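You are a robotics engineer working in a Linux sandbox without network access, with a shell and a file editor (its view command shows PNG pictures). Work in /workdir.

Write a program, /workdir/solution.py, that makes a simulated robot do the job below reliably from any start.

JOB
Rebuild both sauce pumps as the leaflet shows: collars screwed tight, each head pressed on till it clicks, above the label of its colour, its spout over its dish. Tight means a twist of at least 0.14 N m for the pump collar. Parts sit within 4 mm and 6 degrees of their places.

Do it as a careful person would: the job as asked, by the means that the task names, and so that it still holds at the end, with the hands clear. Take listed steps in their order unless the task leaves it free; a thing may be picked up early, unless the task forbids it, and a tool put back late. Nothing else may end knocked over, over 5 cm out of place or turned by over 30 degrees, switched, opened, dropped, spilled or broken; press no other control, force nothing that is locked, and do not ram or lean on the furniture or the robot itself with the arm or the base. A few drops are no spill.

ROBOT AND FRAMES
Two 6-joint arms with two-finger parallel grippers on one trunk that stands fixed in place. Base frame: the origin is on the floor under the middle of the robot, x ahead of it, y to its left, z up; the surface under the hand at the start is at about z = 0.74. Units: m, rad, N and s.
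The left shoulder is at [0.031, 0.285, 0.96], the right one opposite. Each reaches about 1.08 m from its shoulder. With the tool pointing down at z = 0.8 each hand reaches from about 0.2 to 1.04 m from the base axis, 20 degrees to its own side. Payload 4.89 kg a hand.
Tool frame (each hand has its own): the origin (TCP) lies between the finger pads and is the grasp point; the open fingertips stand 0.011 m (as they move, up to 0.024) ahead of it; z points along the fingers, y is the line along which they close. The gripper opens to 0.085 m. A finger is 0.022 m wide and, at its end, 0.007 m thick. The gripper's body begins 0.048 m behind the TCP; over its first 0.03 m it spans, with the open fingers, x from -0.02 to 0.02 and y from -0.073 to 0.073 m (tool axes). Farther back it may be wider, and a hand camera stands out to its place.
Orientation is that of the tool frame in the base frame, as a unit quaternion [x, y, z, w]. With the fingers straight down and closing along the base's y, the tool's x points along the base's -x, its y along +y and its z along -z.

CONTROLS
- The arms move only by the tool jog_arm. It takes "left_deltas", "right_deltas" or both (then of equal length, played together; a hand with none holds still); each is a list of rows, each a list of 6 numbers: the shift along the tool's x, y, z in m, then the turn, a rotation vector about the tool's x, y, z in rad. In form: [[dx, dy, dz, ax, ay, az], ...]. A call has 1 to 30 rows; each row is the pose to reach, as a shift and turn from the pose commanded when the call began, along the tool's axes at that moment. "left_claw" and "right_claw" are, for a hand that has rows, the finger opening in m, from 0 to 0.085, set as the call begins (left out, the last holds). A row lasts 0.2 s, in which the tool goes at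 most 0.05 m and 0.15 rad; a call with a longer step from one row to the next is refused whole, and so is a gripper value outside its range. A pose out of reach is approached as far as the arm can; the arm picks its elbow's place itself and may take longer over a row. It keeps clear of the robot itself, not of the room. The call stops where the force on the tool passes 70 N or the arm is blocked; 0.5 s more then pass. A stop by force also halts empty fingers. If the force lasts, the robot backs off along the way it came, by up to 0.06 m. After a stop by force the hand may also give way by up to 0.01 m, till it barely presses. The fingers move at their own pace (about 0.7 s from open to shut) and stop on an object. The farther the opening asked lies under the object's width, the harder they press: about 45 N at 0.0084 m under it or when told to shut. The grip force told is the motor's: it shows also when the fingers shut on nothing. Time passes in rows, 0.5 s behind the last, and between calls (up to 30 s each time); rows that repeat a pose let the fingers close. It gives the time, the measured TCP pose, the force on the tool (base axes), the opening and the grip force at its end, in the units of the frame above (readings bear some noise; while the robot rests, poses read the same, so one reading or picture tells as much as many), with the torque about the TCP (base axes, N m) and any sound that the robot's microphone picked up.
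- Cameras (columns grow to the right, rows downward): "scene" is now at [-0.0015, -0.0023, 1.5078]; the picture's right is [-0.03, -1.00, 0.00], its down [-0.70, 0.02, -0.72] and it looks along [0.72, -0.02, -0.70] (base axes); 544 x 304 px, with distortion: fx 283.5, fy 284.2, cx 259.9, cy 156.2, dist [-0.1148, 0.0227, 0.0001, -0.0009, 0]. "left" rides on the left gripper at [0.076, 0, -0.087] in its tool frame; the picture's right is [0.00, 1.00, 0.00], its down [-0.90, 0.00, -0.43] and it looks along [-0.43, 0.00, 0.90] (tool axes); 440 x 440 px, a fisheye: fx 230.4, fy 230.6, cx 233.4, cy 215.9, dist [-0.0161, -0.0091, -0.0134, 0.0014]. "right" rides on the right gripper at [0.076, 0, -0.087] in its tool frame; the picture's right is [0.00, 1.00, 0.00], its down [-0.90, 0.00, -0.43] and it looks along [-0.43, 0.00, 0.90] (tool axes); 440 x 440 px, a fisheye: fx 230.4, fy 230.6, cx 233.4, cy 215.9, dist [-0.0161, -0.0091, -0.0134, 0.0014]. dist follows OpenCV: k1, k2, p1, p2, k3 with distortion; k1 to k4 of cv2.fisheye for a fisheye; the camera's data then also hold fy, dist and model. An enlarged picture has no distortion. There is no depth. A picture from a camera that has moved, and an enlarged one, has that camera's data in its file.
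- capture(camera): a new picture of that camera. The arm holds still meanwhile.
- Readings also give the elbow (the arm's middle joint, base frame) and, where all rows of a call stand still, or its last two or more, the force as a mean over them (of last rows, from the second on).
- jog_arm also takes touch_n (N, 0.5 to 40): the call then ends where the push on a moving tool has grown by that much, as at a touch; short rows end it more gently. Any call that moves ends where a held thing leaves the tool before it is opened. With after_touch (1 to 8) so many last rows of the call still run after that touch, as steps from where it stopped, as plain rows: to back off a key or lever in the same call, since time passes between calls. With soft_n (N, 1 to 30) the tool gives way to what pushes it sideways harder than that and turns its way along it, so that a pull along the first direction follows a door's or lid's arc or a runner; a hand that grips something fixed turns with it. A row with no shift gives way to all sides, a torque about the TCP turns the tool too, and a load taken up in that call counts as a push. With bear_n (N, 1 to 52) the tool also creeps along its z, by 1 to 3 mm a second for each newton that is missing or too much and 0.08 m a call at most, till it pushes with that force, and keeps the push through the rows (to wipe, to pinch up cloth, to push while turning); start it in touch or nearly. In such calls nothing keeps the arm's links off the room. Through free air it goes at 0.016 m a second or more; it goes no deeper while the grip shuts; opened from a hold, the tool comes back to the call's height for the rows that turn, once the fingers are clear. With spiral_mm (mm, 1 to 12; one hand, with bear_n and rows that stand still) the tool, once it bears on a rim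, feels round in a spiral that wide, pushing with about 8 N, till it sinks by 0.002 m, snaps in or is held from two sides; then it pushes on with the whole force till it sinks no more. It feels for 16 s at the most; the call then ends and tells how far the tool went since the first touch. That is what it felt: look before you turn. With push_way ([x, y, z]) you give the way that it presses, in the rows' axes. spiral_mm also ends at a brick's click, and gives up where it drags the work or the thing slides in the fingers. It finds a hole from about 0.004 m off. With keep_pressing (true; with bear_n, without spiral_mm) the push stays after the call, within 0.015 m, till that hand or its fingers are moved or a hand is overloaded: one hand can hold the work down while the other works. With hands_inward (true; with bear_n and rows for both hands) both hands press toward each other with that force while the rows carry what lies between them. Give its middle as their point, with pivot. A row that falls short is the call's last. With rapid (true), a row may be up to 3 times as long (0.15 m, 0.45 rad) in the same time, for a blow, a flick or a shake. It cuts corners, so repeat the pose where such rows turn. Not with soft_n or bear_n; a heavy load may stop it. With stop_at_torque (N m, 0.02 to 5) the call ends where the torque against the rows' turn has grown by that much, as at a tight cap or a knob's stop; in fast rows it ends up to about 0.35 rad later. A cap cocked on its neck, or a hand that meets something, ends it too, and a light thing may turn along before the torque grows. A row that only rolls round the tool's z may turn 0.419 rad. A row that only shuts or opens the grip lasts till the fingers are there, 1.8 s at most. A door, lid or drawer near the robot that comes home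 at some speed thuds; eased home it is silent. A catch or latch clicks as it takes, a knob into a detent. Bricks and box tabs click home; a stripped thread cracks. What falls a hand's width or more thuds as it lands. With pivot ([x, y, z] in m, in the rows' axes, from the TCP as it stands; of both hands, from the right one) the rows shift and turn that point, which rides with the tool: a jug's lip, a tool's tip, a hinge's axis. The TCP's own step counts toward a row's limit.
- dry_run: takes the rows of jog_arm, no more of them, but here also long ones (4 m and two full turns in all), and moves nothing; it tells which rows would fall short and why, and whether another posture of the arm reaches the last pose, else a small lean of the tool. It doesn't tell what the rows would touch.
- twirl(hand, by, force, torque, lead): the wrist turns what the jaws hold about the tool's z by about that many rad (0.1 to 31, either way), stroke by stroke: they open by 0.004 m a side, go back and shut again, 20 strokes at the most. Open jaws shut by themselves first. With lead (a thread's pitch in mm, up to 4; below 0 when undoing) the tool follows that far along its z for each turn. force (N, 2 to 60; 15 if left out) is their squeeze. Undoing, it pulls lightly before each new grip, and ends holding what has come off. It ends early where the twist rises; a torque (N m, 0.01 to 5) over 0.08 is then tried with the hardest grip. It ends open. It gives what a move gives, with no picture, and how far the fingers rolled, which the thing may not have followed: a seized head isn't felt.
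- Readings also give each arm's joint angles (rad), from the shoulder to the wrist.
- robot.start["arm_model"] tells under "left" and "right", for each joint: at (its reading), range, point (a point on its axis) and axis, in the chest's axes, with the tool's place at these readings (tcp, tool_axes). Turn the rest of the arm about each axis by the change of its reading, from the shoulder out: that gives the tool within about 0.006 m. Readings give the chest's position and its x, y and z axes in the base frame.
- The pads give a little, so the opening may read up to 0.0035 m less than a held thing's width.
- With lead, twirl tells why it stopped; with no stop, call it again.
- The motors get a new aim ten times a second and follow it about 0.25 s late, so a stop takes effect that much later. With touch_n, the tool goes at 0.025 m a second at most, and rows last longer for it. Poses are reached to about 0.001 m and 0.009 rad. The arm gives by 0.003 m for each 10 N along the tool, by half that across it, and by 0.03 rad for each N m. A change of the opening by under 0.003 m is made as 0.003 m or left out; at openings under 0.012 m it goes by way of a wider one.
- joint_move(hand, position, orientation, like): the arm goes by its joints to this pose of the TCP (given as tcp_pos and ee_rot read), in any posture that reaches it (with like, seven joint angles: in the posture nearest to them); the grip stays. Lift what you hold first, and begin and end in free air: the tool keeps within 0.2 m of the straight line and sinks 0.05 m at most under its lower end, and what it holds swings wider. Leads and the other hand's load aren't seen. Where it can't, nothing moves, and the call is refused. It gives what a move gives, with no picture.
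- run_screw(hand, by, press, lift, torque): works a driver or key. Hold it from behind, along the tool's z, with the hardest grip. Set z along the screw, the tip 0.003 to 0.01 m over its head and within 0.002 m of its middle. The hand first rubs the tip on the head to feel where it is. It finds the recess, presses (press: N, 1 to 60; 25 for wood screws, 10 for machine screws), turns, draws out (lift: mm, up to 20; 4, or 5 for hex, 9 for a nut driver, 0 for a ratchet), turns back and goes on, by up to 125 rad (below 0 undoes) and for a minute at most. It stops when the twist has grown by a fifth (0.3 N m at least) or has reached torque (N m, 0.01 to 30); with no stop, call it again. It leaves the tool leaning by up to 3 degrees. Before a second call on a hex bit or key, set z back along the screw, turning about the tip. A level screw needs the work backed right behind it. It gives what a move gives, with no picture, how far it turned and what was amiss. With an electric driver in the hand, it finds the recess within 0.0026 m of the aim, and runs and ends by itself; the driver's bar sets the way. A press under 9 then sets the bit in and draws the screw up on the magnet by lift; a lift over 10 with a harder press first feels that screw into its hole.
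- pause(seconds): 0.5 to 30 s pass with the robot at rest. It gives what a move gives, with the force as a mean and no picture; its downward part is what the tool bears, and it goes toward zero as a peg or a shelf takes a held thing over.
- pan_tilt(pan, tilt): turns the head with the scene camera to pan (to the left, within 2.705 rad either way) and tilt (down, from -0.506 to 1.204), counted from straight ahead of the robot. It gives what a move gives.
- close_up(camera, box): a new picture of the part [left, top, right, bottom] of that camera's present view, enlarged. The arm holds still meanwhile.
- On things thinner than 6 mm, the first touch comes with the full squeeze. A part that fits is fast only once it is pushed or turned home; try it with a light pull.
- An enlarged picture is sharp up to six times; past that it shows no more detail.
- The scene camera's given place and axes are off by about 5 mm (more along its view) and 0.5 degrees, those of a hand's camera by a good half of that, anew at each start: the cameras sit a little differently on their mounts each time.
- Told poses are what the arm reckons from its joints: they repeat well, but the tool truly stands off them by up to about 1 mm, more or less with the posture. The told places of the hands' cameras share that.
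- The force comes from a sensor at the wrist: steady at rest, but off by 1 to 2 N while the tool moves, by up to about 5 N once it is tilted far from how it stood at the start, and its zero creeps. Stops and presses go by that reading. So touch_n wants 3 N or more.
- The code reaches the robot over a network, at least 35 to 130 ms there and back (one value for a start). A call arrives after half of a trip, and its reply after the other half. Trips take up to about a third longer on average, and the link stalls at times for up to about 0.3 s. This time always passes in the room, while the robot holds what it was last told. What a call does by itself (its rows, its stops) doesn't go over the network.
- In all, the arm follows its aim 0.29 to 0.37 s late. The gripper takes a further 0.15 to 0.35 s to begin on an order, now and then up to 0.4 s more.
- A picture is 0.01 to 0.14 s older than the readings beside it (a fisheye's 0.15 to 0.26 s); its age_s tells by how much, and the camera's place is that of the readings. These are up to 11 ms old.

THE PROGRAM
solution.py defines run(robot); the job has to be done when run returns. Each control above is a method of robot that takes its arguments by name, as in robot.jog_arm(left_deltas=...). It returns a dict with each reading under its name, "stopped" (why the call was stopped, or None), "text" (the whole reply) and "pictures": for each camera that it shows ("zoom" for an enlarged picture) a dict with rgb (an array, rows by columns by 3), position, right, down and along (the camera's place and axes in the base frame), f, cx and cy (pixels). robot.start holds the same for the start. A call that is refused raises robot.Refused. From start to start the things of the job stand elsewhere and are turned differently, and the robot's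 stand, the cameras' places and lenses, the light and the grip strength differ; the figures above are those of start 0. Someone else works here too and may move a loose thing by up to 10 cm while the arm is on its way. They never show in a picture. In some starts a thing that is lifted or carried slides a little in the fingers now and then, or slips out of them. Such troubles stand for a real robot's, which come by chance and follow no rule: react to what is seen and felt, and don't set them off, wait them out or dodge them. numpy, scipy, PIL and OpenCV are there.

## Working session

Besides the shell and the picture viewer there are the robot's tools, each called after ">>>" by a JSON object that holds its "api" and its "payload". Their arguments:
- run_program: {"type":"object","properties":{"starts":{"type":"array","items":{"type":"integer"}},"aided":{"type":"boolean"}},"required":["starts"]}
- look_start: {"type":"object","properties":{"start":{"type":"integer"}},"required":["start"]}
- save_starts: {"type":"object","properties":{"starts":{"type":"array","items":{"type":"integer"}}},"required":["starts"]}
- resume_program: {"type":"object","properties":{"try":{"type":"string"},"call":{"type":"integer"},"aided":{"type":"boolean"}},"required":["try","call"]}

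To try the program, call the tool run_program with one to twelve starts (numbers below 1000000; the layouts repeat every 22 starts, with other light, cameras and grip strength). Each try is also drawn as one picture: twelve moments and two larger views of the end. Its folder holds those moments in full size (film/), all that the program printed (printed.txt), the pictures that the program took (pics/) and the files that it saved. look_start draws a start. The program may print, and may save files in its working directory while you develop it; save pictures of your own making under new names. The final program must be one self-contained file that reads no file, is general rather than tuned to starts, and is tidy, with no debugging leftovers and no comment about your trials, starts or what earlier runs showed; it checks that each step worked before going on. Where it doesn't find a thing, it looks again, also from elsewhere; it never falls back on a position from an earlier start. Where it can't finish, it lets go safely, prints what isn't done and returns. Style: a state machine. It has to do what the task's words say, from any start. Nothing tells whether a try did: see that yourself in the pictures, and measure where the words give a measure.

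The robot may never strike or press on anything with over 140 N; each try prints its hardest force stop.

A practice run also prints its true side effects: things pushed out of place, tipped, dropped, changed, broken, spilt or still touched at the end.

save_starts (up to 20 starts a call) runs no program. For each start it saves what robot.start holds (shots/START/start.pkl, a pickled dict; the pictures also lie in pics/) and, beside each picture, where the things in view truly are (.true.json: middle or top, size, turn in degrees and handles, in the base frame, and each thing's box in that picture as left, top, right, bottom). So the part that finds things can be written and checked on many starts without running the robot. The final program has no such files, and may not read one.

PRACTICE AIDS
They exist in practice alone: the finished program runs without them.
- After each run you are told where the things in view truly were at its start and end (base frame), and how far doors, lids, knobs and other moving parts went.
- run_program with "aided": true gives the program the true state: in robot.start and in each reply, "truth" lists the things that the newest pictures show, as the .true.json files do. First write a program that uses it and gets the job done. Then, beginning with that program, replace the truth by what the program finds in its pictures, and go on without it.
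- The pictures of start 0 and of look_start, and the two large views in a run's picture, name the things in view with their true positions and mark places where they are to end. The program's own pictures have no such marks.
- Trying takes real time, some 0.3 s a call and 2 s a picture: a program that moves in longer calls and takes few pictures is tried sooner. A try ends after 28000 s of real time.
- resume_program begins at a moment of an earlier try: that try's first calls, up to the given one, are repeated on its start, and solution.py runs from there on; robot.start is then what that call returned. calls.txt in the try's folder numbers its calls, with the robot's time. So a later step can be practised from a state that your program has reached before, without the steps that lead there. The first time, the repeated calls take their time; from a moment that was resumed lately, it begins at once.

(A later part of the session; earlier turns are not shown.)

```bash
cd /workdir && n=$(grep -n "DROP in insert red head\|red head does not go down')" runs/023_start68/log.txt | head -1 | cut -d: -f1); m=$(grep -n "^APPROACH.*red head" runs/023_start68/log.txt | head -1 | cut -d: -f1); sed -n "$m,\$p" runs/023_start68/log.txt | cut -c1-165 | awk '/#.*touch_n/{c++; if(c>3 && c%7) next} {print}' | head -80
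```

```text
APPROACH 903s (real 868) red head left pitch 0 at [600 -236 740] -> red head of the right pump [769 89 919] cost 0.07
      #411 904s jog_a l n1 {'left_claw': 0.052000000000000005} [759.6 -23.2 949.3] F [-1.0 0.1 -0.1] T [0.00 -0.12 0.00] w52.0/0  
      #412 908s jog_a l n16  [598.6 -236.4 843.5] F [-0.6 -0.3 -0.1] T [0.04 -0.07 0.00] w52.0/0  
    fit492 red head [413] m0.61 n110 d [-0.7 -0.9 -0.7] [-0.7 0.2 -0.2] at [599.2 -237.0 -1.0] 
GRIP 908s (real 871) 
      #414 912s jog_a l n8 {'touch_n': 6.0} [599.5 -236.3 792.4] F [-0.9 -0.5 -0.5] T [0.08 -0.11 0.00] w52.0/0  
      #415 913s jog_a l n1 {'left_claw': 0.03} [599.5 -236.3 792.6] F [-1.3 -0.6 0.0] T [0.07 -0.16 0.00] w39.6/35  
      #416 914s jog_a l n4  [644.3 -236.5 827.3] F [-0.8 -0.3 -1.0] T [0.05 -0.09 -0.01] w39.6/34  
CARRY 914s (real 874) 
      #417 926s jog_a l n23  [740.8 89.5 998.6] F [-1.2 -1.2 -0.8] T [0.17 -0.17 0.00] w39.6/35  
    fit493 piston [418] m0.59 n49 d [-1.8 -0.8 0.2] [0.1 -0.1 0.0] at [769.6 87.4 95.2] err[0.6 -0.7 0.7] yaw 84.9/97.0 tilt 0.1/0
AIM 926s (real 887) 
      #419 927s jog_a l n3  [769.3 87.8 989.3] F [-1.0 -0.3 -0.8] T [0.05 -0.11 0.00] w39.6/34  
    fit494 red head [420] m0.49 n85 d [-0.1 0.0 -0.0] [-0.0 0.0 0.5] at [769.2 87.7 196.0] 
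    fit495 red head [420] m0.51 n87 d [0.0 0.0 -0.3] [-0.0 1.2 0.5] at [769.1 86.8 196.3] 
    fit496 red head [420] m0.51 n87 d [0.1 0.0 -0.4] [-0.0 1.5 0.5] at [769.1 86.6 196.4] 
    fit497 piston [418, 420] m0.57 n59 d [-0.0 0.0 0.3] [0.2 0.1 -0.0] at [769.4 87.1 95.3] err[0.5 -0.9 0.8] yaw 84.9/97.0 tilt 0.2/0
INSERT 927s (real 890) 
      #421 928s jog_a l n3 {'touch_n': 6.0} [769.8 86.3 978.2] F [-0.2 -0.6 -0.5] T [0.09 -0.01 0.00] w39.6/35  
  DROP in insert red head 0.51
      #422 930s jog_a l n1 {'left_claw': 0.052000000000000005} [769.8 86.2 978.2] F [0.0 -0.6 0.1] T [0.08 -0.01 0.00] w52.4/1  
      #423 932s jog_a l n1 {'left_claw': 0.03} [770.2 86.1 978.3] F [0.1 -0.7 2.5] T [0.12 -0.12 0.00] w39.6/40  
      #424 934s jog_a l n7 {'touch_n': 6.0} [771.7 85.8 975.9] F [0.3 -0.5 0.0] T [0.04 -0.17 0.01] w39.6/40 stopped in row 7 (left hand): the force on the tool chan
      #428 942s jog_a l n7 {'touch_n': 6.0} [773.4 87.3 975.6] F [-0.5 -0.2 0.0] T [-0.02 -0.15 -0.01] w39.6/40 stopped in row 7 (left hand): the force on the tool c
      #430 945s jog_a l n3  [773.4 83.5 989.9] F [-0.5 0.0 -1.1] T [0.06 -0.05 -0.03] w39.6/40  
CARRY 945s (real 933) 
      #431 946s jog_a l n3  [740.2 86.9 1000.6] F [1.8 -0.5 1.8] T [0.14 -0.24 -0.01] w39.6/40  
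    fit498 piston [432] m0.10 n49 d [0.5 0.0 0.0] [-0.3 0.2 -0.0] at [770.2 87.3 95.0] err[19.9 -2.5 -24.5] yaw 84.9/98.0 tilt 0.4/22
      #433 948s jog_a l n3  [768.9 117.1 997.4] F [-1.0 -0.8 -1.3] T [0.11 -0.12 -0.01] w39.6/40  
    fit499 piston [432, 434] m0.35 n102 d [2.9 2.4 0.1] [-0.2 -0.3 0.0] at [767.8 90.8 95.1] err[0.6 -0.4 0.6] yaw 84.9/100.0 tilt 0.4/0
AIM 948s (real 943) 
      #435 949s jog_a l n3  [767.5 90.8 989.6] F [-0.8 -0.1 -0.7] T [0.02 -0.10 -0.01] w39.6/40  
    fit500 red head [436] m0.10 n85 d [0.6 -0.0 0.4] [-0.0 0.0 2.0] at [767.5 90.3 196.0] 
    fit501 red head [436] m0.18 n89 d [4.1 -0.1 3.9] [-0.0 0.2 1.1] at [767.3 86.6 192.5] 
    fit502 red head [436] m0.14 n90 d [4.2 -0.1 3.9] [-0.0 1.5 0.7] at [767.2 85.7 192.5] 
    fit503 piston [432, 436] m0.26 n55 d [5.0 0.8 0.1] [-0.5 0.2 -0.0] at [767.9 95.0 95.2] err[0.5 4.2 0.7] yaw 84.9/100.0 tilt 0.6/0
AIM 949s (real 947) 
      #437 951s jog_a l n3  [768.1 95.1 989.5] F [-0.8 0.1 -0.2] T [0.01 -0.09 -0.02] w39.6/40  
    fit504 red head [438] m0.07 n85 d [0.5 -0.0 0.3] [0.0 -0.0 0.1] at [768.0 94.4 195.9] 
    fit505 red head [438] m0.13 n89 d [3.9 -0.0 4.3] [-0.0 -0.4 1.0] at [767.8 91.1 191.9] 
    fit506 red head [438] m0.13 n89 d [3.9 -0.0 3.7] [-0.0 5.1 0.8] at [767.4 87.5 192.7] 
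    fit507 piston [432, 438] m0.27 n58 d [0.3 -0.1 -0.1] [-0.1 0.2 -0.0] at [767.4 95.3 94.9] err[0.3 4.5 0.4] yaw 84.9/100.0 tilt 0.3/0
INSERT 951s (real 950) 
      #444 962s jog_a l n8 {'touch_n': 6.0} [765.0 96.3 985.1] F [-1.4 0.0 0.8] T [0.03 -0.17 0.00] w39.6/40 stopped in row 6 (left hand): the force on the tool chan
      #446 965s jog_a l n3  [768.3 95.6 988.9] F [-0.9 0.3 -1.7] T [-0.02 -0.12 -0.01] w39.6/40  
CARRY 965s (real 979) 
      #447 967s jog_a l n3  [736.9 95.8 998.9] F [-0.7 -0.7 -0.7] T [0.11 -0.11 -0.01] w39.6/40  
    fit508 piston [448] m0.59 n50 d [-5.2 -0.7 0.1] [-0.1 0.1 0.0] at [767.6 90.3 95.1] err[0.6 -0.6 0.6] yaw 84.9/100.0 tilt 0.1/0
AIM 967s (real 981) 
      #449 968s jog_a l n3  [768.0 90.4 990.0] F [-0.6 -0.2 -0.8] T [0.04 -0.07 -0.01] w39.6/40  
    fit509 red head [450] m0.09 n86 d [0.1 -0.1 0.2] [0.0 0.0 1.1] at [767.8 90.3 196.4] 
    fit510 red head [450] m0.15 n90 d [3.7 -0.0 4.2] [-0.0 0.5 0.7] at [767.4 86.4 192.3] 
    fit511 red head [450] m0.20 n91 d [3.9 -0.0 3.3] [-0.0 5.7 0.8] at [767.1 82.7 193.4] 
    fit512 piston [448, 450] m0.58 n62 d [-0.0 0.0 0.1] [-0.1 0.1 -0.0] at [767.6 90.3 95.1] err[0.6 -0.6 0.6] yaw 84.9/100.0 tilt 0.1/0
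INSERT 968s (real 984) 
      #456 980s jog_a l n7 {'touch_n': 6.0} [765.7 90.6 984.6] F [-1.0 -0.1 0.2] T [0.03 -0.11 -0.02] w39.3/40 stopped in row 6 (left hand): the force on the tool ch
      #458 983s jog_a l n3  [768.8 89.8 989.1] F [-0.6 0.2 -0.6] T [-0.02 -0.07 -0.02] w39.3/39  
  !! TROUBLE Trouble('the red head does not go down')
  ?? SETBACK the red head does not go down.
RECOVER 983s (real 1013) red head left pitch 0 at [599 -237 739] -> red head of the right pump [767 90 918] cost 0.07
      #459 984s pause r n0 {'seconds': 1.0} [450.0 -619.9 1120.8] F [0.6 -0.2 -0.1] T [0.02 0.08 0.00] w24.4/0  
CARRY 984s (real 1016) 
AIM 984s (real 1016) 
      #460 997s jog_a l n26  [598.8 -235.6 813.6] F [-0.4 0.2 -1.1] T [-0.02 -0.05 0.00] w38.7/38  
    fit513 red head [461] m0.10 n84 d [0.1 0.0 0.2] [-0.0 -0.0 1.1] at [598.9 -235.9 19.6] 
    fit514 red head [461] m0.28 n89 d [3.8 0.0 4.4] [-0.0 2.3 0.3] at [593.6 -235.7 15.4] 
    fit515 red head [461] m0.26 n91 d [3.9 -0.0 4.4] [-0.0 2.7 1.3] at [593.2 -235.7 15.4] 
AIM 997s (real 1045) 
      #462 998s jog_a l n3  [601.8 -236.2 819.2] F [-1.1 -0.3 -1.0] T [0.05 -0.16 -0.01] w38.7/38  
    fit516 red head [463] m0.27 n89 d [-0.1 -0.0 0.1] [0.0 -0.0 -0.2] at [598.9 -236.1 21.0] 
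    fit517 red head [463] m0.22 n88 d [3.7 -0.0 4.7] [-0.0 1.6 0.1] at [599.5 -236.1 20.8] 
    fit518 red head [463] m0.25 n91 d [4.2 -0.0 4.0] [-0.0 3.4 2.5] at [597.7 -236.0 21.5] 
INSERT 998s (real 1047) 
RELEASE 1005s (real 1051) 
      #467 1006s jog_a l n1 {'left_claw': 0.052000000000000005} [602.4 -238.2 801.9] F [-0.9 -0.4 -0.2] T [0.05 -0.12 0.01] w52.0/0  
      #468 1007s jog_a l n4  [600.1 -236.2 851.3] F [-1.1 -0.1 -0.8] T [0.02 -0.15 -0.01] w52.0/0  
INSPECT 1007s (real 1052) 
    fit519 red head [469] m0.37 n113 d [-0.1 -1.3 -1.1] [-2.6 2.6 -6.7] at [603.8 -242.0 0.7] 
CHOOSE 1007s (real 1053) 
APPROACH 1007s (real 1053) red head left pitch 0 at [604 -242 741] -> red head of the right pump [769 89 919] cost 0.08
```

```bash
cd /workdir && ls && ls runs | tail -12 && cat build.sh && wc -l src/*.py && tail -60 runs/023_start73/log.txt
```

```text
bak
build.sh
dev
lay.py
pics
runs
shots
solution.py
src
start0
022_start62
022_start63
022_start66
022_start67
023_start68
023_start69
023_start70
023_start71
023_start72
023_start73
023_start74
023_start75
#!/bin/bash
# build.sh [dev]  -> solution.py
cd /workdir
python3 - "$@" <<'P'
import glob,sys
parts=[open(f).read().strip('\n') for f in sorted(glob.glob('src/*.py'))]
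s='\n\n\n'.join(parts)+'\n'
if 'dev' in sys.argv: s+=open('dev/tail.py').read().replace('@OPT@','dict(%s)'%','.join(sys.argv[2:]))
open('solution.py','w').write(s); compile(s,'solution.py','exec'); print(len(s.split('\n')),'lines')
P
   114 src/a_geom.py
   130 src/b_solids.py
    86 src/c_shapes.py
   111 src/c_zgripper.py
   146 src/d_vision.py
    72 src/e_kinds.py
   243 src/f_search.py
   572 src/g_plan.py
   115 src/h_rig.py
   593 src/i_job.py
  2182 total
      #434 937s jog_a r n1 {'right_claw': 0.03} [939.6 -322.4 792.0] F [-0.2 -0.2 0.6] T [0.08 -0.02 0.02] w39.6/31  
      #435 938s jog_a r n3  [939.6 -322.7 826.9] F [0.2 0.4 -0.5] T [-0.04 0.03 0.00] w39.6/30  
CARRY 938s (real 914) 
      #436 951s jog_a r n30  [814.4 -77.9 1002.1] F [-0.2 0.0 -0.9] T [0.02 -0.06 0.00] w39.6/31  
      #437 953s jog_a r n6  [844.4 -40.4 999.6] F [0.4 0.2 -0.5] T [-0.01 0.05 0.01] w39.6/31  
    fit460 piston [438] m0.68 n50 d [-0.8 0.8 0.1] [0.1 0.0 -0.0] at [843.9 -72.2 95.1] err[-1.1 -0.3 0.6] yaw 32.1/-172.0 tilt 0.1/0
AIM 953s (real 930) 
      #439 955s jog_a r n3  [844.5 -71.9 989.6] F [0.2 0.4 -1.0] T [-0.05 0.03 0.01] w39.6/30  
    fit461 red head [440] m0.56 n92 d [0.1 -0.0 -0.0] [0.0 0.0 0.1] at [844.3 -72.0 196.0] err[-0.5 -0.1 -0.7] yaw -88.4/-89.0 tilt 0.4/1
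    fit462 red head [440] m0.57 n92 d [0.2 0.0 -0.2] [0.0 -0.0 0.1] at [844.2 -72.1 196.1] err[-0.7 -0.2 -0.6] yaw -88.4/-89.0 tilt 0.4/1
    fit463 red head [440] m0.36 n96 d [-1.7 -0.1 1.1] [0.1 2.8 -0.8] at [844.3 -72.1 194.9] err[0.5 -0.2 -0.1] yaw -87.5/-89.0 tilt 3.2/1
    fit464 piston [438, 440] m0.58 n62 d [-0.0 0.0 0.1] [0.2 0.1 0.0] at [843.7 -72.2 95.1] err[-1.1 -0.3 0.6] yaw 32.1/-172.0 tilt 0.2/0
INSERT 955s (real 933) 
      #441 957s jog_a r n6 {'touch_n': 6.0} [843.7 -72.3 970.3] F [0.1 0.0 0.4] T [0.03 -0.03 0.01] w39.6/30 stopped in row 6 (right hand): the force on the tool changed 
PRESS 957s (real 938) 
      #442 959s jog_a r n6  [844.1 -72.4 967.7] F [-0.3 -0.3 12.6] T [0.01 0.04 0.01] w39.6/31  
      #443 961s jog_a r n6  [844.0 -72.1 965.6] F [-2.2 -0.9 26.5] T [-0.04 0.12 0.01] w39.6/31  
      #444 963s jog_a r n5  [844.5 -72.0 961.9] F [-1.8 -0.7 32.8] T [-0.03 0.11 0.01] w39.6/31  ['heard: snap']
      #445 964s jog_a r n5  [844.1 -72.4 961.6] F [0.7 0.1 22.4] T [0.07 0.09 0.01] w39.6/31  
      #446 967s jog_a r n7  [844.0 -72.6 961.6] F [1.0 0.4 5.5] T [0.09 -0.04 0.01] w39.6/32  
RELEASE 967s (real 961) 
      #447 968s jog_a r n1 {'right_claw': 0.052000000000000005} [843.9 -72.7 961.7] F [0.4 0.1 0.1] T [0.01 0.04 0.01] w52.4/0  
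      #448 970s jog_a r n4  [844.0 -72.6 1009.0] F [0.4 -0.1 -0.4] T [0.04 0.04 0.01] w52.4/0  
INSPECT 970s (real 964) 
    fit465 red head [449] m0.59 n111 d [0.3 0.7 -0.2] [-0.2 0.3 -0.0] at [844.6 -71.5 167.8] err[-0.4 0.9 -2.4] yaw -88.0/-88.0 tilt 0.3/0
CHOOSE 970s (real 965) 
APPROACH 970s (real 965) cream head right pitch 30 at [771 166 752] -> cream head of the left pump [841 42 918] cost 1.07
      #450 975s jog_a r n19  [689.9 185.0 809.2] F [-0.6 0.3 0.3] T [0.06 -0.05 0.01] w52.4/0  
    fit466 cream head [451] m0.55 n85 d [0.4 0.2 -0.4] [-1.0 -1.6 3.7] at [768.9 168.8 11.6] err[2.4 1.5 -2.2] yaw -12.3/-8.0 tilt 76.1/75
GRIP 975s (real 967) 
      #452 978s jog_a r n10 {'touch_n': 6.0} [721.9 177.7 771.7] F [-1.1 0.2 0.2] T [0.08 -0.12 0.04] w52.4/0  
      #453 980s jog_a r n1 {'right_claw': 0.03} [721.9 177.8 771.8] F [-1.2 0.6 0.5] T [0.07 -0.14 0.03] w39.6/29  
      #454 981s jog_a r n3  [721.9 177.2 806.8] F [-0.7 0.1 -1.0] T [0.08 -0.12 0.05] w39.6/30  
CARRY 981s (real 970) 
      #455 995s jog_a r n26  [842.1 4.9 998.0] F [0.4 -0.8 -1.6] T [0.26 0.03 0.06] w39.6/29  
    fit467 piston [456] m0.54 n35 d [3.3 -0.1 0.2] [0.1 -0.1 0.0] at [843.8 41.4 95.2] err[-0.3 0.3 0.7] yaw -13.1/-130.0 tilt 0.1/0
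AIM 995s (real 987) 
      #457 996s jog_a r n3  [843.2 33.2 986.8] F [0.3 -1.2 -1.9] T [0.33 0.01 0.05] w39.6/30  
    fit468 cream head [458] m0.36 n61 d [0.5 0.4 0.9] [0.0 0.0 -1.8] at [844.0 42.0 194.9] err[0.7 -0.4 -4.7] yaw -87.0/-87.0 tilt 0.8/6
    fit469 cream head [458] m0.36 n61 d [-0.1 0.2 2.1] [0.0 -0.1 -1.9] at [843.9 42.0 193.5] err[0.6 -0.4 -6.1] yaw -86.8/-87.0 tilt 0.8/6
    fit470 cream head [458] m0.38 n53 d [-0.9 0.3 2.4] [0.0 -7.3 0.2] at [843.4 36.5 193.0] err[0.4 -1.6 -6.0] yaw -88.7/-87.0 tilt 7.1/6
    fit471 piston [456, 458] m0.54 n35 d [0.0 -0.0 0.2] [0.1 -0.0 -0.0] at [843.7 41.4 95.2] err[-0.3 0.3 0.7] yaw -13.1/-130.0 tilt 0.1/0
INSERT 996s (real 991) 
      #459 998s jog_a r n6 {'touch_n': 6.0} [844.0 33.5 977.0] F [0.1 -0.8 0.2] T [0.21 -0.03 0.02] w39.6/30 stopped in row 5 (right hand): the force on the tool changed 
      #460 1000s jog_a r n7 {'touch_n': 6.0} [843.9 34.2 976.8] F [-0.3 -1.3 0.1] T [0.30 -0.07 0.00] w39.6/30 stopped in row 7 (right hand): the force on the tool changed 
      #461 1003s jog_a r n7 {'touch_n': 6.0} [844.6 31.2 969.4] F [-0.3 -0.9 0.4] T [0.23 -0.06 0.02] w39.6/29 stopped in row 7 (right hand): the force on the tool changed 
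PRESS 1003s (real 1006) 
      #462 1005s jog_a r n6  [844.7 32.2 967.2] F [1.2 -2.0 10.9] T [0.34 -0.02 0.05] w39.6/30  
      #463 1007s jog_a r n6  [844.9 32.9 962.5] F [-0.1 -3.7 19.6] T [0.33 0.01 0.05] w39.6/29  ['heard: snap']
      #464 1008s jog_a r n2  [844.8 32.8 962.1] F [0.2 -3.1 19.3] T [0.37 -0.01 0.06] w39.6/30  
      #465 1010s jog_a r n6  [844.7 32.9 962.2] F [1.4 -1.3 5.9] T [0.32 -0.16 0.03] w39.6/30  
RELEASE 1010s (real 1028) 
      #466 1012s jog_a r n1 {'right_claw': 0.052000000000000005} [844.7 32.7 962.3] F [0.3 -1.2 -0.5] T [0.27 0.02 0.05] w52.4/0  
      #467 1013s jog_a r n4  [845.1 7.9 1001.2] F [0.1 -0.5 -1.2] T [0.24 -0.01 0.04] w52.4/0  
      #468 1014s jog_a r n3  [844.4 7.6 1005.6] F [0.0 -1.4 -0.8] T [0.33 -0.03 0.04] w52.4/0  
INSPECT 1014s (real 1033) 
    fit472 cream head [469] m0.50 n76 d [0.3 0.1 -0.3] [1.2 1.5 -0.2] at [846.1 41.7 169.0] err[1.2 0.8 -4.7] yaw -88.2/-88.0 tilt 1.6/5
CHOOSE 1014s (real 1034) 
FINISH 1014s (real 1034) 
      #470 1019s jog_a r n20  [449.6 -619.7 1119.4] F [0.0 0.0 -0.2] T [0.03 -0.01 -0.01] w52.4/0  
```

```bash
cd /workdir && cat src/i_job.py
```

```text
# ---------------------------------------------------------------------------------------------
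# The job
# ---------------------------------------------------------------------------------------------

State = enum.Enum("State", "CALIBRATE SURVEY CHOOSE READ_LABELS MAKE_ROOM APPROACH GRIP SLIDE CARRY AIM INSERT "
                           "RELEASE INSPECT TIGHTEN TURN PRESS RECOVER FINISH DONE")

GOOD_MATCH = 0.225
HOVER = 0.012
PINCH = 10 * MM
COLLAR_TORQUE = 0.22
THREAD_PITCH_MM = 3.0
PRESS_FORCES = (20.0, 32.0, 42.0, 50.0, 56.0)
ARM_GIVE = 0.5 * MM
MOST_TROUBLES = 14
MOST_DETOURS = 10
NUDGES = np.array([(1.5, 0), (-3, 0), (4.5, 0), (-6, 0), (3, 1.5), (0, -3)]) * MM
MOUTHS = {"stand": (0.0, 0.13), "lid": (10.8 * MM, 0.085), "barrel": (122 * MM, 0.04), "piston": (89.3 * MM, 0.05)}
LABEL = oblong((-36, 36), (-11, 11), 0, 8)[:, :3]


class Job:
    """The state machine. Each state is a method that does one step and names the next state."""

    def __init__(self, robot):
        self.robot = robot
        self.hands = {name: Hand(robot, name) for name in HANDS}
        self.world = World()
        self.planner = Planner(self.world, {name: hand.arm for name, hand in self.hands.items()})
        self.plan, self.taken, self.fastening, self.sights = None, None, None, []
        self.calibrated, self.labels_read, self.slipped = False, False, False
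        self.rounds, self.troubles, self.detours, self.tries = 0, 0, 0, Counter()

    def run(self):
        state = State.CALIBRATE
        while state is not State.DONE:
            try:
                state = getattr(self, state.name.lower())()
            except (Trouble, self.robot.Refused) as trouble:
                self.setback(trouble)
                state = State.DONE if state is State.FINISH or self.troubles > 2 * MOST_TROUBLES else State.RECOVER
        missing = [str(seat) for seat in self.world.seats if not seat.done]
        print("Not done: " + ", ".join(missing) if missing else "Both pumps are rebuilt.")

    # Helpers

    def setback(self, reason):
        """Note a step that has to be done again, with another grasp."""
        print(f"Setback: {reason}.")
        self.troubles += 1
        if self.plan:
            self.planner.failures[self.plan.hand, self.taken or self.plan.grasp] += 1
        return State.CHOOSE

    @property
    def hand(self):
        return self.hands[self.plan.hand]

    def again(self, state, limit, reason):
        """Repeat a state, unless that has been done too often for the present plan."""
        self.tries[state] += 1
        if self.tries[state] > limit:
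            raise Trouble(reason)
        return state

    def cloud(self):
        return self.world.cloud(*[self.plan.thing] if self.taken else [])

    def route(self, hand, goal):
        way = hand.name, hand.tool, goal, hand.body(), self.cloud()
        carrying = self.taken and hand is self.hand and distance(hand.tool, goal) > 0.1
        corners = carrying and self.planner.low_route(*way) or self.planner.route(*way)
        if corners is None:
            raise Trouble(f"the {hand.name} hand has no free way")
        hand.move(*corners)

    def park(self, hand):
        if not hand.is_at(park_pose(hand)):
            self.route(hand, park_pose(hand))

    def travel(self, hand, goal):
        for other in self.hands.values():
            if other is not hand:
                self.park(other)
        self.route(hand, goal)

    def sweep(self, stop):
        """Bring both hands to one of the survey's stops and tell the points that they look at."""
        stops = {hand: survey_stops(hand, self.rounds)[stop] for hand in self.hands.values()}
        stopped = jog({hand: hand.path([tool], 0.07, 0.25) for hand, (_, tool) in stops.items()}, rapid=True)["stopped"]
        if stopped:
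            raise Trouble(f"the arms were stopped: {stopped}")
        return [(hand, target) for hand, (target, _) in stops.items()]

    def look_from(self, eye, target, points, hands):
        """A picture from a given place, by the first of the hands that gets there."""
        for hand in hands:
            tool = self.planner.viewpoint(hand, eye, target)
            if tool is not None:
                self.travel(hand, tool)
                return hand.look(points)
        return None

    def look_round(self, stand):
        """Views from above of what may lie on, beside or behind the stand."""
        views = []
        for dx, dy in ((0.15, 0.1), (0.15, -0.1), (-0.05, -0.15), (-0.05, 0.15)):
            target = np.array([*stand.centre()[:2] + (dx, dy), TABLE])
            hands = sorted(self.hands.values(), key=lambda hand: length(hand.arm.base - target))
            area = place(pose(target), circle(170, 0, 8)[:, :3])
            views.append(self.look_from(target + 0.4 * UP, target - (dx / 2, dy / 2, 0), area, hands))
        return [view for view in views if view]

    def find_again(self, thing, rise=0.0, fallen=False, elsewhere=()):
        """Fit a thing from where the hand is, and from other places too if it has fallen or does not show well."""
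        hand, skin, others = self.hand, thing.skin(), self.world.others(thing)
        play, rise = 4 * MM, max(rise / 2, 1.5 * MM)

        def best_fit(views, play, rise):
            guesses = [Thing(thing.kind, at, None) for at in (thing.pose, *elsewhere)]
            fits = [locate(guess, views, others, play, rise, fallen) for guess in guesses]
            return max(fits, key=lambda fit: fit.score)

        near = skin[length(skin - hand.tool[:3, 3]) < 0.16]
        views = [hand.look(near if len(near) else skin)]
        fit = best_fit(views, play, rise)
        towards = unit((hand.arm.base - thing.centre()) * (1, 1, 0))
        for bearing in (0.8, -0.8):
            if fit.match < GOOD_MATCH or fallen and len(views) < 2:
                eye = thing.centre() + place(turn_z(bearing), towards) * 0.08 + UP * (0.2 + thing.kind.radius)
                view = self.look_from(eye, thing.centre(), skin, [hand])
                if view:
                    views.append(view)
                    fit = best_fit(views, 1.5 * play, 2 * rise)
                    if fit.match < GOOD_MATCH:
                        fit = best_fit([view], 1.5 * play, 2 * rise)
        if fit.match < GOOD_MATCH:
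            self.world.doubt(thing)
            raise Trouble(f"the {thing.kind.name} is not where it was")
        return fit.pose

    def take_grasp(self, grasp):
        self.plan = self.plan._replace(grasp=grasp)
        self.hand.load = self.plan.thing.shape.solids.moved(inverse(grasp.tool))

    def held_pose(self):
        return self.hand.tool @ inverse(self.plan.grasp.tool)

    def grips(self):
        return self.hand.squeeze > 6.0 and abs(self.hand.width - self.plan.grasp.width) < 5 * MM

    def is_threaded(self):
        """Whether the part in the hand is down on its rod, where it may cling to the pump."""
        seat, held = self.plan.seat, self.held_pose()
        return (seat and seat.fastens() and length((held - self.plan.goal)[:2, 3]) < 0.01
                and held[2, 3] < min(seat.height + 0.02, seat.entry - 4 * MM))

    def check_grip(self):
        if not self.grips():
            raise Trouble(f"the {self.plan.thing.kind.name} is not in the fingers")

    def let_go(self):
        reply = self.hand.set_opening(self.plan.grasp.opening)
        self.hand.load, self.taken = NOTHING, None
        return reply

    def hover(self):
        """The tool pose that holds the part just above its goal."""
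        plan = self.plan
        entry = plan.seat.entry if plan.seat else plan.goal[2, 3] + 0.01
        return at_height(plan.goal, entry + HOVER) @ plan.grasp.tool

    def guide(self):
        """The thing that shows the way into the seat, the pose of its mouth, and how much of it to look at."""
        seat = self.plan.seat
        thing = seat.guide.part if seat.guide else self.world.stand
        height, span = MOUTHS[thing.kind.name]
        return thing, thing.pose @ (lift(height) if seat.guide else seat.offset), span

    def sight_pose(self):
        """A pose near the hover from which the camera sees much of the guide, past the part in the hand."""
        hand, (thing, mouth, span) = self.hand, self.guide()
        points = place(thing.pose, thing.shape.edges[:, :3])
        points = points[length(points - mouth[:3, 3]) < span] + MM * UP
        fixed = solids_of(self.world.others(self.plan.thing), mouth[:3, 3], span).grown(-MM)
        hover, cloud, options = self.hover(), self.cloud(), []
        for x, y, z in itertools.product((-0.06, -0.03, 0, 0.03, 0.06), (-0.06, -0.03, 0, 0.03, 0.06), (0.01, 0.04)):
            tool = pose((x, y, z)) @ hover
            camera = tool @ hand.mount
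            shown = ~(fixed + (hand.fingers() + hand.load).moved(tool).grown(2 * MM)).hide(camera[:3, 3], points)
            shown &= unit(local(camera, points))[:, 2] > 0.75
            used = sum(length(view.eye - camera[:3, 3]) < 0.035 for view in self.sights)
            options.append((2 * length((x, y, z)) + used - shown.mean(), tool, points[shown]))
        for _, tool, shown in sorted(options, key=lambda option: option[0]):
            if len(shown) and self.planner.is_clear(hand.name, [tool], hand.body(), cloud, 8 * MM):
                return tool, shown
        raise Trouble(f"there is no view of the {thing.kind.name}")

    def measure_grasp(self, view):
        """Fit the part in the fingers: as last known, or else slid along the pads and swung between them."""
        hand, grasp, kind = self.hand, copy.copy(self.plan.grasp), self.plan.thing.kind
        pivot = hand.tool @ lift(fingertips(grasp.width) - 8 * MM)
        spin = 0.008 if kind.period == ROUND or kind.name == "lid" else 0.04
        best = None
        for start, play, swing, gain in ((grasp, 0.7 * MM, 0.004, 0.0), (self.taken, 2.5 * MM, 0.05, 0.08),
                                         (self.taken, 6 * MM, 0.2, 0.2)):
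            fit = fit_kind(kind, hand.tool @ inverse(start.tool), [view], (play, 0.3 * MM, play, 0.006, swing, spin),
                           pivot, NOTHING, max(3 * MM, 2.5 * play))
            if fit.match >= (best.match + gain if best else GOOD_MATCH):
                best = fit
        if best:
            grasp.tool = inverse(best.pose) @ hand.tool
            self.take_grasp(grasp)

    def measure_guide(self):
        """Fit the guide to the sights taken and set the goal over its mouth; False if it does not show."""
        thing, mouth, span = self.guide()
        around = solids_of(self.world.others(thing, self.plan.thing), mouth[:3, 3], span)
        sway = 0.03 if thing.kind.name == "piston" else 0.003
        spin = 0.0 if thing.kind.period == ROUND else 0.03
        guess = turned_about(mouth[:3, 3], between(thing.pose[:3, 2], UP)) @ thing.pose
        guess = at_height(guess, self.plan.seat.guide.height if self.plan.seat.guide else TABLE)
        fit = Fit(thing.shape, guess, self.sights, (2.5 * MM, 2.5 * MM, 0.7 * MM, sway, sway, spin), mouth, around)
        if fit.match < GOOD_MATCH:
            return False
        if thing is self.world.stand:
            self.world.move_stand(fit.pose)
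        thing.pose = fit.pose
        plan, mouth = self.plan, self.guide()[1]
        keyed = thing if plan.thing.kind.name == "barrel" else self.world.stand
        period = plan.thing.kind.period
        twist = wrap(heading(keyed.pose) - heading(plan.goal), period) if period else 0.0
        self.plan = plan._replace(goal=pose((*mouth[:2, 3], plan.seat.height)) @ turn_z(heading(plan.goal) + twist))
        return True

    # States

    def calibrate(self):
        """Find each camera's true place on its hand from the edges of the open fingers."""
        views = {hand: [] for hand in self.hands.values()}
        for stop in (1, 0):
            for hand, _ in self.sweep(stop):
                if hand.width < WIDE_OPEN - MM:
                    hand.set_opening(WIDE_OPEN)
                for side in (1, -1):
                    pad = place(hand.tool, PAD_EDGES[:, :3] * (1, side, 1))
                    views[hand].append(View(hand.picture(pad, 0.015), hand.mount))
        self.rounds += 1
        shifts = 3 * MM, 3 * MM, 4 * MM
        for hand in views:
            rough = Fit(OPEN_PADS, np.eye(4), views[hand], (*shifts, 0.005, 0.005, 0.005), hand.mount, reach=10 * MM)
            fine = Fit(OPEN_PADS, rough.pose, views[hand], (*shifts, 0.015, 0.015, 0.015), reach=1.5 * MM)
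            if fine.match < GOOD_MATCH:
                raise Trouble(f"the {hand.name} camera does not show its fingers well")
            hand.mount = inverse(fine.pose) @ hand.mount
        self.calibrated, self.rounds = True, 0
        return State.SURVEY

    def survey(self):
        """Look over the whole table: find all that is not in its seat, and see that the dishes are still in theirs."""
        world = self.world
        for hand in self.hands.values() if world.things else ():
            self.park(hand)
        views = [hand.look(target[None], 0.185) for stop in range(8) for hand, target in self.sweep(stop)]
        self.rounds += 1
        views += self.look_round(world.stand) if world.fallen else []
        search = Search(views, (0.5, -0.78), (1.3, 0.78))
        world.top = search.table_top()
        known = []
        if world.seated():
            fit = locate(world.stand, views, world.things, 3 * MM)
            found = [fit] if fit.match >= GOOD_MATCH else search.find(KINDS["stand"], [], 1, world)
            if not found:
                raise Trouble("the stand is not to be seen")
            world.move_stand(found[0].pose)
            known = [world.stand, *world.seated()]
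        known = search.complete(known, world)
        if not any(thing.kind.name == "stand" for thing in known):
            raise Trouble("the stand is not to be seen")
        world.things = known
        for seat in (seat for seat in world.seats if seat.step == DISH_STEP and seat.done):
            fit = locate(seat.part, views, known, 3 * MM)
            seat.part.pose = fit.pose
            if fit.match < GOOD_MATCH or not world.sits_in(seat.part, seat):
                self.setback(f"the {seat} has been knocked out of its ring")
                others = world.others(seat.part)
                seat.part, seat.done = None, False
                world.fallen.add(seat.kind)
                world.things = search.complete(others, world)
        for seat, part in itertools.product(world.waiting(), world.loose()):
            if part.kind is seat.kind and (seat.fastens() or seat.step == DISH_STEP) and world.sits_in(part, seat):
                seat.part, seat.done = part, not seat.fastens()
        return State.CHOOSE

    def choose(self):
        """Decide on the next move, in the order of the leaflet."""
        world, planner = self.world, self.planner
        waiting = world.waiting()
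        if not waiting or self.troubles > MOST_TROUBLES:
            return State.FINISH
        loose = [seat for seat in waiting if seat.part]
        if not planner.works_at(world.stand.pose) and not world.seated():
            self.plan = planner.stand_move()
        elif not self.labels_read:
            return State.READ_LABELS
        else:
            self.plan = planner.fastening(loose[0]) if loose else planner.next_move(waiting)
        self.detours = 0 if self.plan and self.plan.seat else self.detours + 1
        if self.detours > MOST_DETOURS:
            self.setback(f"the {waiting[0]} comes no nearer to its place")
        self.fastening, self.slipped = self.plan.thing if self.plan and loose else None, False
        self.tries.clear()
        return State.APPROACH if self.plan else State.MAKE_ROOM

    def make_room(self):
        """No grasp will do. If two searches agree on a part's place, pull the stand away from it or push it clear."""
        world, waiting = self.world, self.world.waiting()
        parts = [part for part in world.loose() if any(part.kind is seat.kind for seat in waiting)]
        for part in (part for part in parts if world.trust(part) < 0):
            if world.stand.solids().gap(part.skin(), 0.12) < 0.12:
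                self.plan = self.planner.stand_move(part)
            if self.plan:
                return State.APPROACH
            stroke = self.planner.shove(part)
            if stroke:
                hand = self.hands[stroke.hand]
                hand.set_opening(0.0)
                self.travel(hand, backed(stroke.start))
                hand.feel(stroke.start, stroke.end)
                hand.move(backed(hand.tool))
                return State.SURVEY
        world.doubt(*parts)
        world.fallen.update(seat.kind for seat in waiting)
        raise Trouble(f"there is no way to fit the {waiting[0]}")

    def read_labels(self):
        """Look at the stand's front and give the red head to the pump with the red label."""
        stand = self.world.stand
        labels = {side: place(stand.pose @ pose(np.array([56 * side, -31, 75]) * MM) @ turn_x(QUARTER), LABEL)
                  for side in (1, -1)}
        hands = sorted(self.hands.values(), key=lambda hand: length(hand.arm.base - stand.centre()))
        for eye in place(stand.pose, [(x, y, 0.34) for y in (-0.16, -0.12, -0.09) for x in (0, 0.06, -0.06)]):
            view = self.look_from(eye, stand.centre(), stand.skin(), hands)
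            if view:
                fit = locate(stand, [view], self.world.things, 4 * MM)
                if fit.match < GOOD_MATCH:
                    raise Trouble("the stand is not where it was")
                self.world.move_stand(fit.pose)
                redness = {side: np.median(view.sample(view.image, points[None])[0] @ (1, -1, 0))
                           for side, points in labels.items()}
                if abs(redness[1] - redness[-1]) > 0.3:
                    for seat in (seat for seat in self.world.seats if seat.step == HEAD_STEP):
                        seat.kind = KINDS["red head" if redness[seat.side] > redness[-seat.side] else "cream head"]
                    self.labels_read = True
                    return State.CHOOSE
        raise Trouble("the labels cannot be read")

    def approach(self):
        """Stop short of the thing and measure its place from there."""
        plan, hand = self.plan, self.hand
        if hand.width > plan.grasp.opening + 3 * MM:
            hand.set_opening(plan.grasp.opening)
        self.travel(hand, backed(plan.thing.pose @ plan.grasp.tool))
        if hand.width < plan.grasp.opening - 2 * MM:
            hand.set_opening(plan.grasp.opening)
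        fallen = plan.thing.kind in self.world.fallen and plan.thing in self.world.loose()
        found = self.find_again(plan.thing, fallen=fallen)
        if plan.thing is self.world.stand:
            self.world.move_stand(found)
        plan.thing.pose = found
        if self.planner.picker(plan.thing).cost(plan.hand, plan.grasp) == math.inf:
            return State.CHOOSE
        if distance(hand.tool, backed(found @ plan.grasp.tool)) > 0.015:
            self.route(hand, backed(found @ plan.grasp.tool))
        return State.GRIP

    def spout_error(self):
        return wrap(heading(self.world.stand.pose) - heading(self.plan.thing.pose))

    def grip(self):
        """Feel down to the thing and close the fingers on it, no further than a firm grip needs."""
        plan, hand = self.plan, self.hand
        tool = plan.thing.pose @ plan.grasp.tool
        if hand.feel(backed(tool), tool) and length(hand.tool[:3, 3] - tool[:3, 3]) > 2 * MM:
            hand.move(backed(hand.tool, 0.03))
            return self.again(State.APPROACH, 1, f"the fingers meet something near the {plan.thing.kind.name}")
        if plan.seat and plan.seat.part and plan.thing.kind.name == "collar":
            return State.TIGHTEN
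        hand.set_opening(max(0.0, plan.grasp.width - PINCH))
        self.check_grip()
        if plan.thing is self.world.stand:
            return State.SLIDE
        if plan.seat and plan.seat.part:
            return State.TURN
        self.taken = plan.grasp
        self.take_grasp(plan.grasp)
        hand.move(self.planner.lift_off(hand.name, hand.tool, hand.body(), self.cloud()))
        return State.CARRY

    def slide(self):
        """Pull the stand along the table, and on by as much as the arm gives."""
        hand, stand = self.hand, self.world.stand
        start, shift = hand.tool, (self.plan.goal[:3, 3] - stand.pose[:3, 3]) * (1, 1, 0)
        jog({hand: hand.path([pose(shift + 5 * MM * unit(shift)) @ start], 0.008)})
        self.world.move_stand(hand.tool @ inverse(start) @ stand.pose)
        self.let_go()
        hand.move(backed(hand.tool))
        return State.SURVEY

    def carry(self):
        """Bring the part near its goal and look at the seat."""
        self.check_grip()
        self.sights = []
        if self.plan.seat:
            self.sight()
        return State.AIM

    def sight(self):
        hand = self.hand
        for _ in range(3):
            tool, points = self.sight_pose()
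            self.travel(hand, tool)
            self.check_grip()
            self.sights.append(hand.look(points))
            self.sights[-1].blockers += hand.load.moved(hand.tool)
            if self.measure_guide():
                return
        raise Trouble(f"the place for the {self.plan.seat} is not to be seen")

    def aim(self):
        """Hold the part over its goal and measure how it sits in the fingers."""
        hand = self.hand
        self.travel(hand, self.hover())
        self.check_grip()
        points = place(self.held_pose(), self.plan.thing.shape.skin)
        view = hand.look(np.vstack([points, self.guide()[1][:3, 3]]) if self.plan.seat else points)
        self.measure_grasp(view)
        if self.plan.seat:
            view.blockers += hand.load.moved(hand.tool)
            self.sights = self.sights[:1] + [view]
            self.measure_guide()
        if hand.is_at(self.hover()):
            return State.INSERT
        return self.again(State.AIM, 4, "the part does not stay put in the fingers")

    def insert(self):
        """Lower the part until it rests, giving way to what pushes it aside."""
        plan, hand = self.plan, self.hand
        seat, rest = plan.seat, plan.goal[2, 3]
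        height = let_go_height(seat, plan.goal, plan.goal @ plan.grasp.tool, plan.grasp.width) if seat else rest
        depth = height - 4 * MM if height == rest else height
        corners = [self.hover(), at_height(plan.goal, depth) @ plan.grasp.tool]
        across = unit(hand.tool[:3, 1] * (1, 1, 0))
        before, nudges = hand.force, iter(NUDGES @ np.array([np.cross(UP, across), across]))
        for _ in range(len(NUDGES) + 1):
            hand.feel(*corners)
            self.check_grip()
            if self.held_pose()[2, 3] < height + (2.2 * MM if seat else 6 * MM):
                return State.PRESS if seat and seat.step == HEAD_STEP else State.RELEASE
            push = (hand.force - before) * (1, 1, 0)
            aside = pose(unit(push) * 0.7 * MM if length(push) > 1.0 else next(nudges, (0, 0, 0)))
            raised = lift(2 * MM) @ hand.tool
            corners = [raised, aside @ raised, aside @ lift(depth - self.held_pose()[2, 3]) @ hand.tool]
        if self.is_threaded():
            return State.PRESS if seat.step == HEAD_STEP else State.RELEASE
        hand.move(at_height(hand.tool, self.hover()[2, 3]))
        return self.again(State.CARRY, 2, f"the {plan.thing.kind.name} does not go down")

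    def press(self):
        """Push the head down its rod, harder by stages, until it clicks."""
        hand, seat = self.hand, self.plan.seat
        rest, down = hand.force[2], -hand.tool[2, :3] * (0.67, 0.67, 1.0)

        def push(force):
            goal = hand.tool @ pose(down * ARM_GIVE * (force + rest - hand.force[2]))
            return jog({hand: hand.path([goal], 2 * MM)})["text"]

        for force in PRESS_FORCES:
            if "snap" in push(force) or self.held_pose()[2, 3] < seat.home + MM:
                push(PRESS_FORCES[0])
                break
        push(1.0)
        return State.RELEASE

    def turn(self):
        """Turn a head that is on its rod until the spout is over the dish."""
        self.hand.move(turned_about(self.plan.thing.pose[:3, 3], turn_z(self.spout_error())) @ self.hand.tool)
        return State.PRESS

    def tighten(self):
        """Screw the collar down until it takes the twist; back it off if it binds too early."""
        hand, seat = self.hand, self.plan.seat
        if seat.fastened:
            hand.read(self.robot.twirl(hand=hand.name, by=-3.0, force=30.0, lead=-THREAD_PITCH_MM))
        seat.fastened = False
        for _ in range(3):
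            if not seat.fastened:
                reply = self.robot.twirl(hand=hand.name, by=18.0, force=15.0, torque=COLLAR_TORQUE,
                                         lead=THREAD_PITCH_MM)
                hand.read(reply)
                seat.fastened = "torque asked" in (reply["stopped"] or "")
        seat.part.pose = at_height(seat.part.pose, seat.home)
        hand.move(backed(hand.tool))
        return State.INSPECT

    def release(self):
        plan, hand = self.plan, self.hand
        self.slipped = not self.grips()
        falls = plan.thing.kind.name in IN_BORE or self.slipped
        plan.thing.pose = at_height(self.held_pose(), plan.goal[2, 3]) if falls else self.held_pose()
        if plan.seat:
            plan.seat.part = plan.thing
        self.let_go()
        hand.move(backed(hand.tool))
        if is_upright(plan.goal):
            return State.INSPECT
        self.world.fallen.add(plan.thing.kind)
        return State.SURVEY

    def inspect(self):
        """See that the part has stayed where it was put, and whether it is home."""
        part, seat = self.plan.thing, self.plan.seat
        if seat is None:
            part.pose = self.find_again(part)
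            return State.CHOOSE
        seat.part = None
        if part.kind.name in IN_BORE:
            if not self.shows_in_bore(seat):
                self.world.fallen.add(part.kind)
                raise Trouble(f"the {seat} is not in the barrel")
            seat.done = True
        else:
            try:
                landings = self.world.landings(seat) if self.slipped else ()
                part.pose = self.find_again(part, seat.height - seat.home, self.slipped, landings)
            except Trouble:
                self.world.fallen.add(part.kind)
                raise
            if not self.world.sits_in(part, seat):
                return self.setback(f"the {seat} sits askew")
            seat.done = (part.pose[2, 3] < seat.home + 4.5 * MM and (seat.step != COLLAR_STEP or seat.fastened)
                         and (seat.step != HEAD_STEP or abs(self.spout_error()) < 0.065))
        seat.part = part
        if seat.done:
            self.troubles = 0
        return State.CHOOSE if seat.done or part is not self.fastening else self.setback(f"the {seat} is not home")

    def shows_in_bore(self, seat):
        """Look down the barrel. Its floor is black; the ball lights up the middle, and the spring hides the rest."""
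        mouth = seat.guide.part.pose @ lift(MOUTHS["barrel"][0])
        hands = sorted(self.hands.values(), key=lambda hand: hand is not self.hand)
        view = self.look_from(mouth[:3, 3] + 0.13 * UP, mouth[:3, 3], mouth[None, :3, 3], hands)
        if view is None:
            raise Trouble("there is no view down the barrel")
        floor = pose((*mouth[:2, 3], TABLE + 45 * MM))
        middle, ring = (np.median(view.sample(view.image, place(floor, circle(radius, 0, 32)[None, :, :3])))
                        for radius in (4, 11))
        return (middle - ring > 0.35) == (seat.kind.name == "ball")

    def recover(self):
        """Empty the hand safely, then look at everything anew or give up."""
        if self.plan:
            plan, hand = self.plan, self.hand
            hand.read(self.robot.pause(seconds=1.0))
            if self.taken and self.grips() and not self.is_threaded():
                self.tries[State.RECOVER] += 1
                if self.tries[State.RECOVER] <= 2:
                    self.tries = Counter({State.RECOVER: self.tries[State.RECOVER]})
                    held = Picker([plan.grasp], lambda name, _: 0.0 if name == plan.hand else math.inf)
                    elsewhere = self.planner.to_table(plan.thing, held) if self.tries[State.RECOVER] > 1 else None
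                    self.plan = elsewhere or plan._replace(goal=plan.thing.pose, seat=None)
                    return State.CARRY
                hand.feel(lift(TABLE - hand.body().moved(hand.tool).bottom()) @ hand.tool, force=4.0)
            if self.taken:
                self.world.fallen.add(plan.thing.kind)
                if plan.seat and length((self.held_pose() - plan.goal)[:2, 3]) < 0.01:
                    return State.RELEASE
            self.let_go()
            self.plan = None
            if hand.body().moved(hand.tool).gap(self.cloud(), 0.02) < 0.02:
                hand.move(backed(hand.tool))
        if self.troubles > MOST_TROUBLES:
            return State.FINISH
        return State.SURVEY if self.calibrated else State.CALIBRATE

    def finish(self):
        for hand in self.hands.values():
            self.park(hand)
        return State.DONE


def run(robot):
    Job(robot).run()
```

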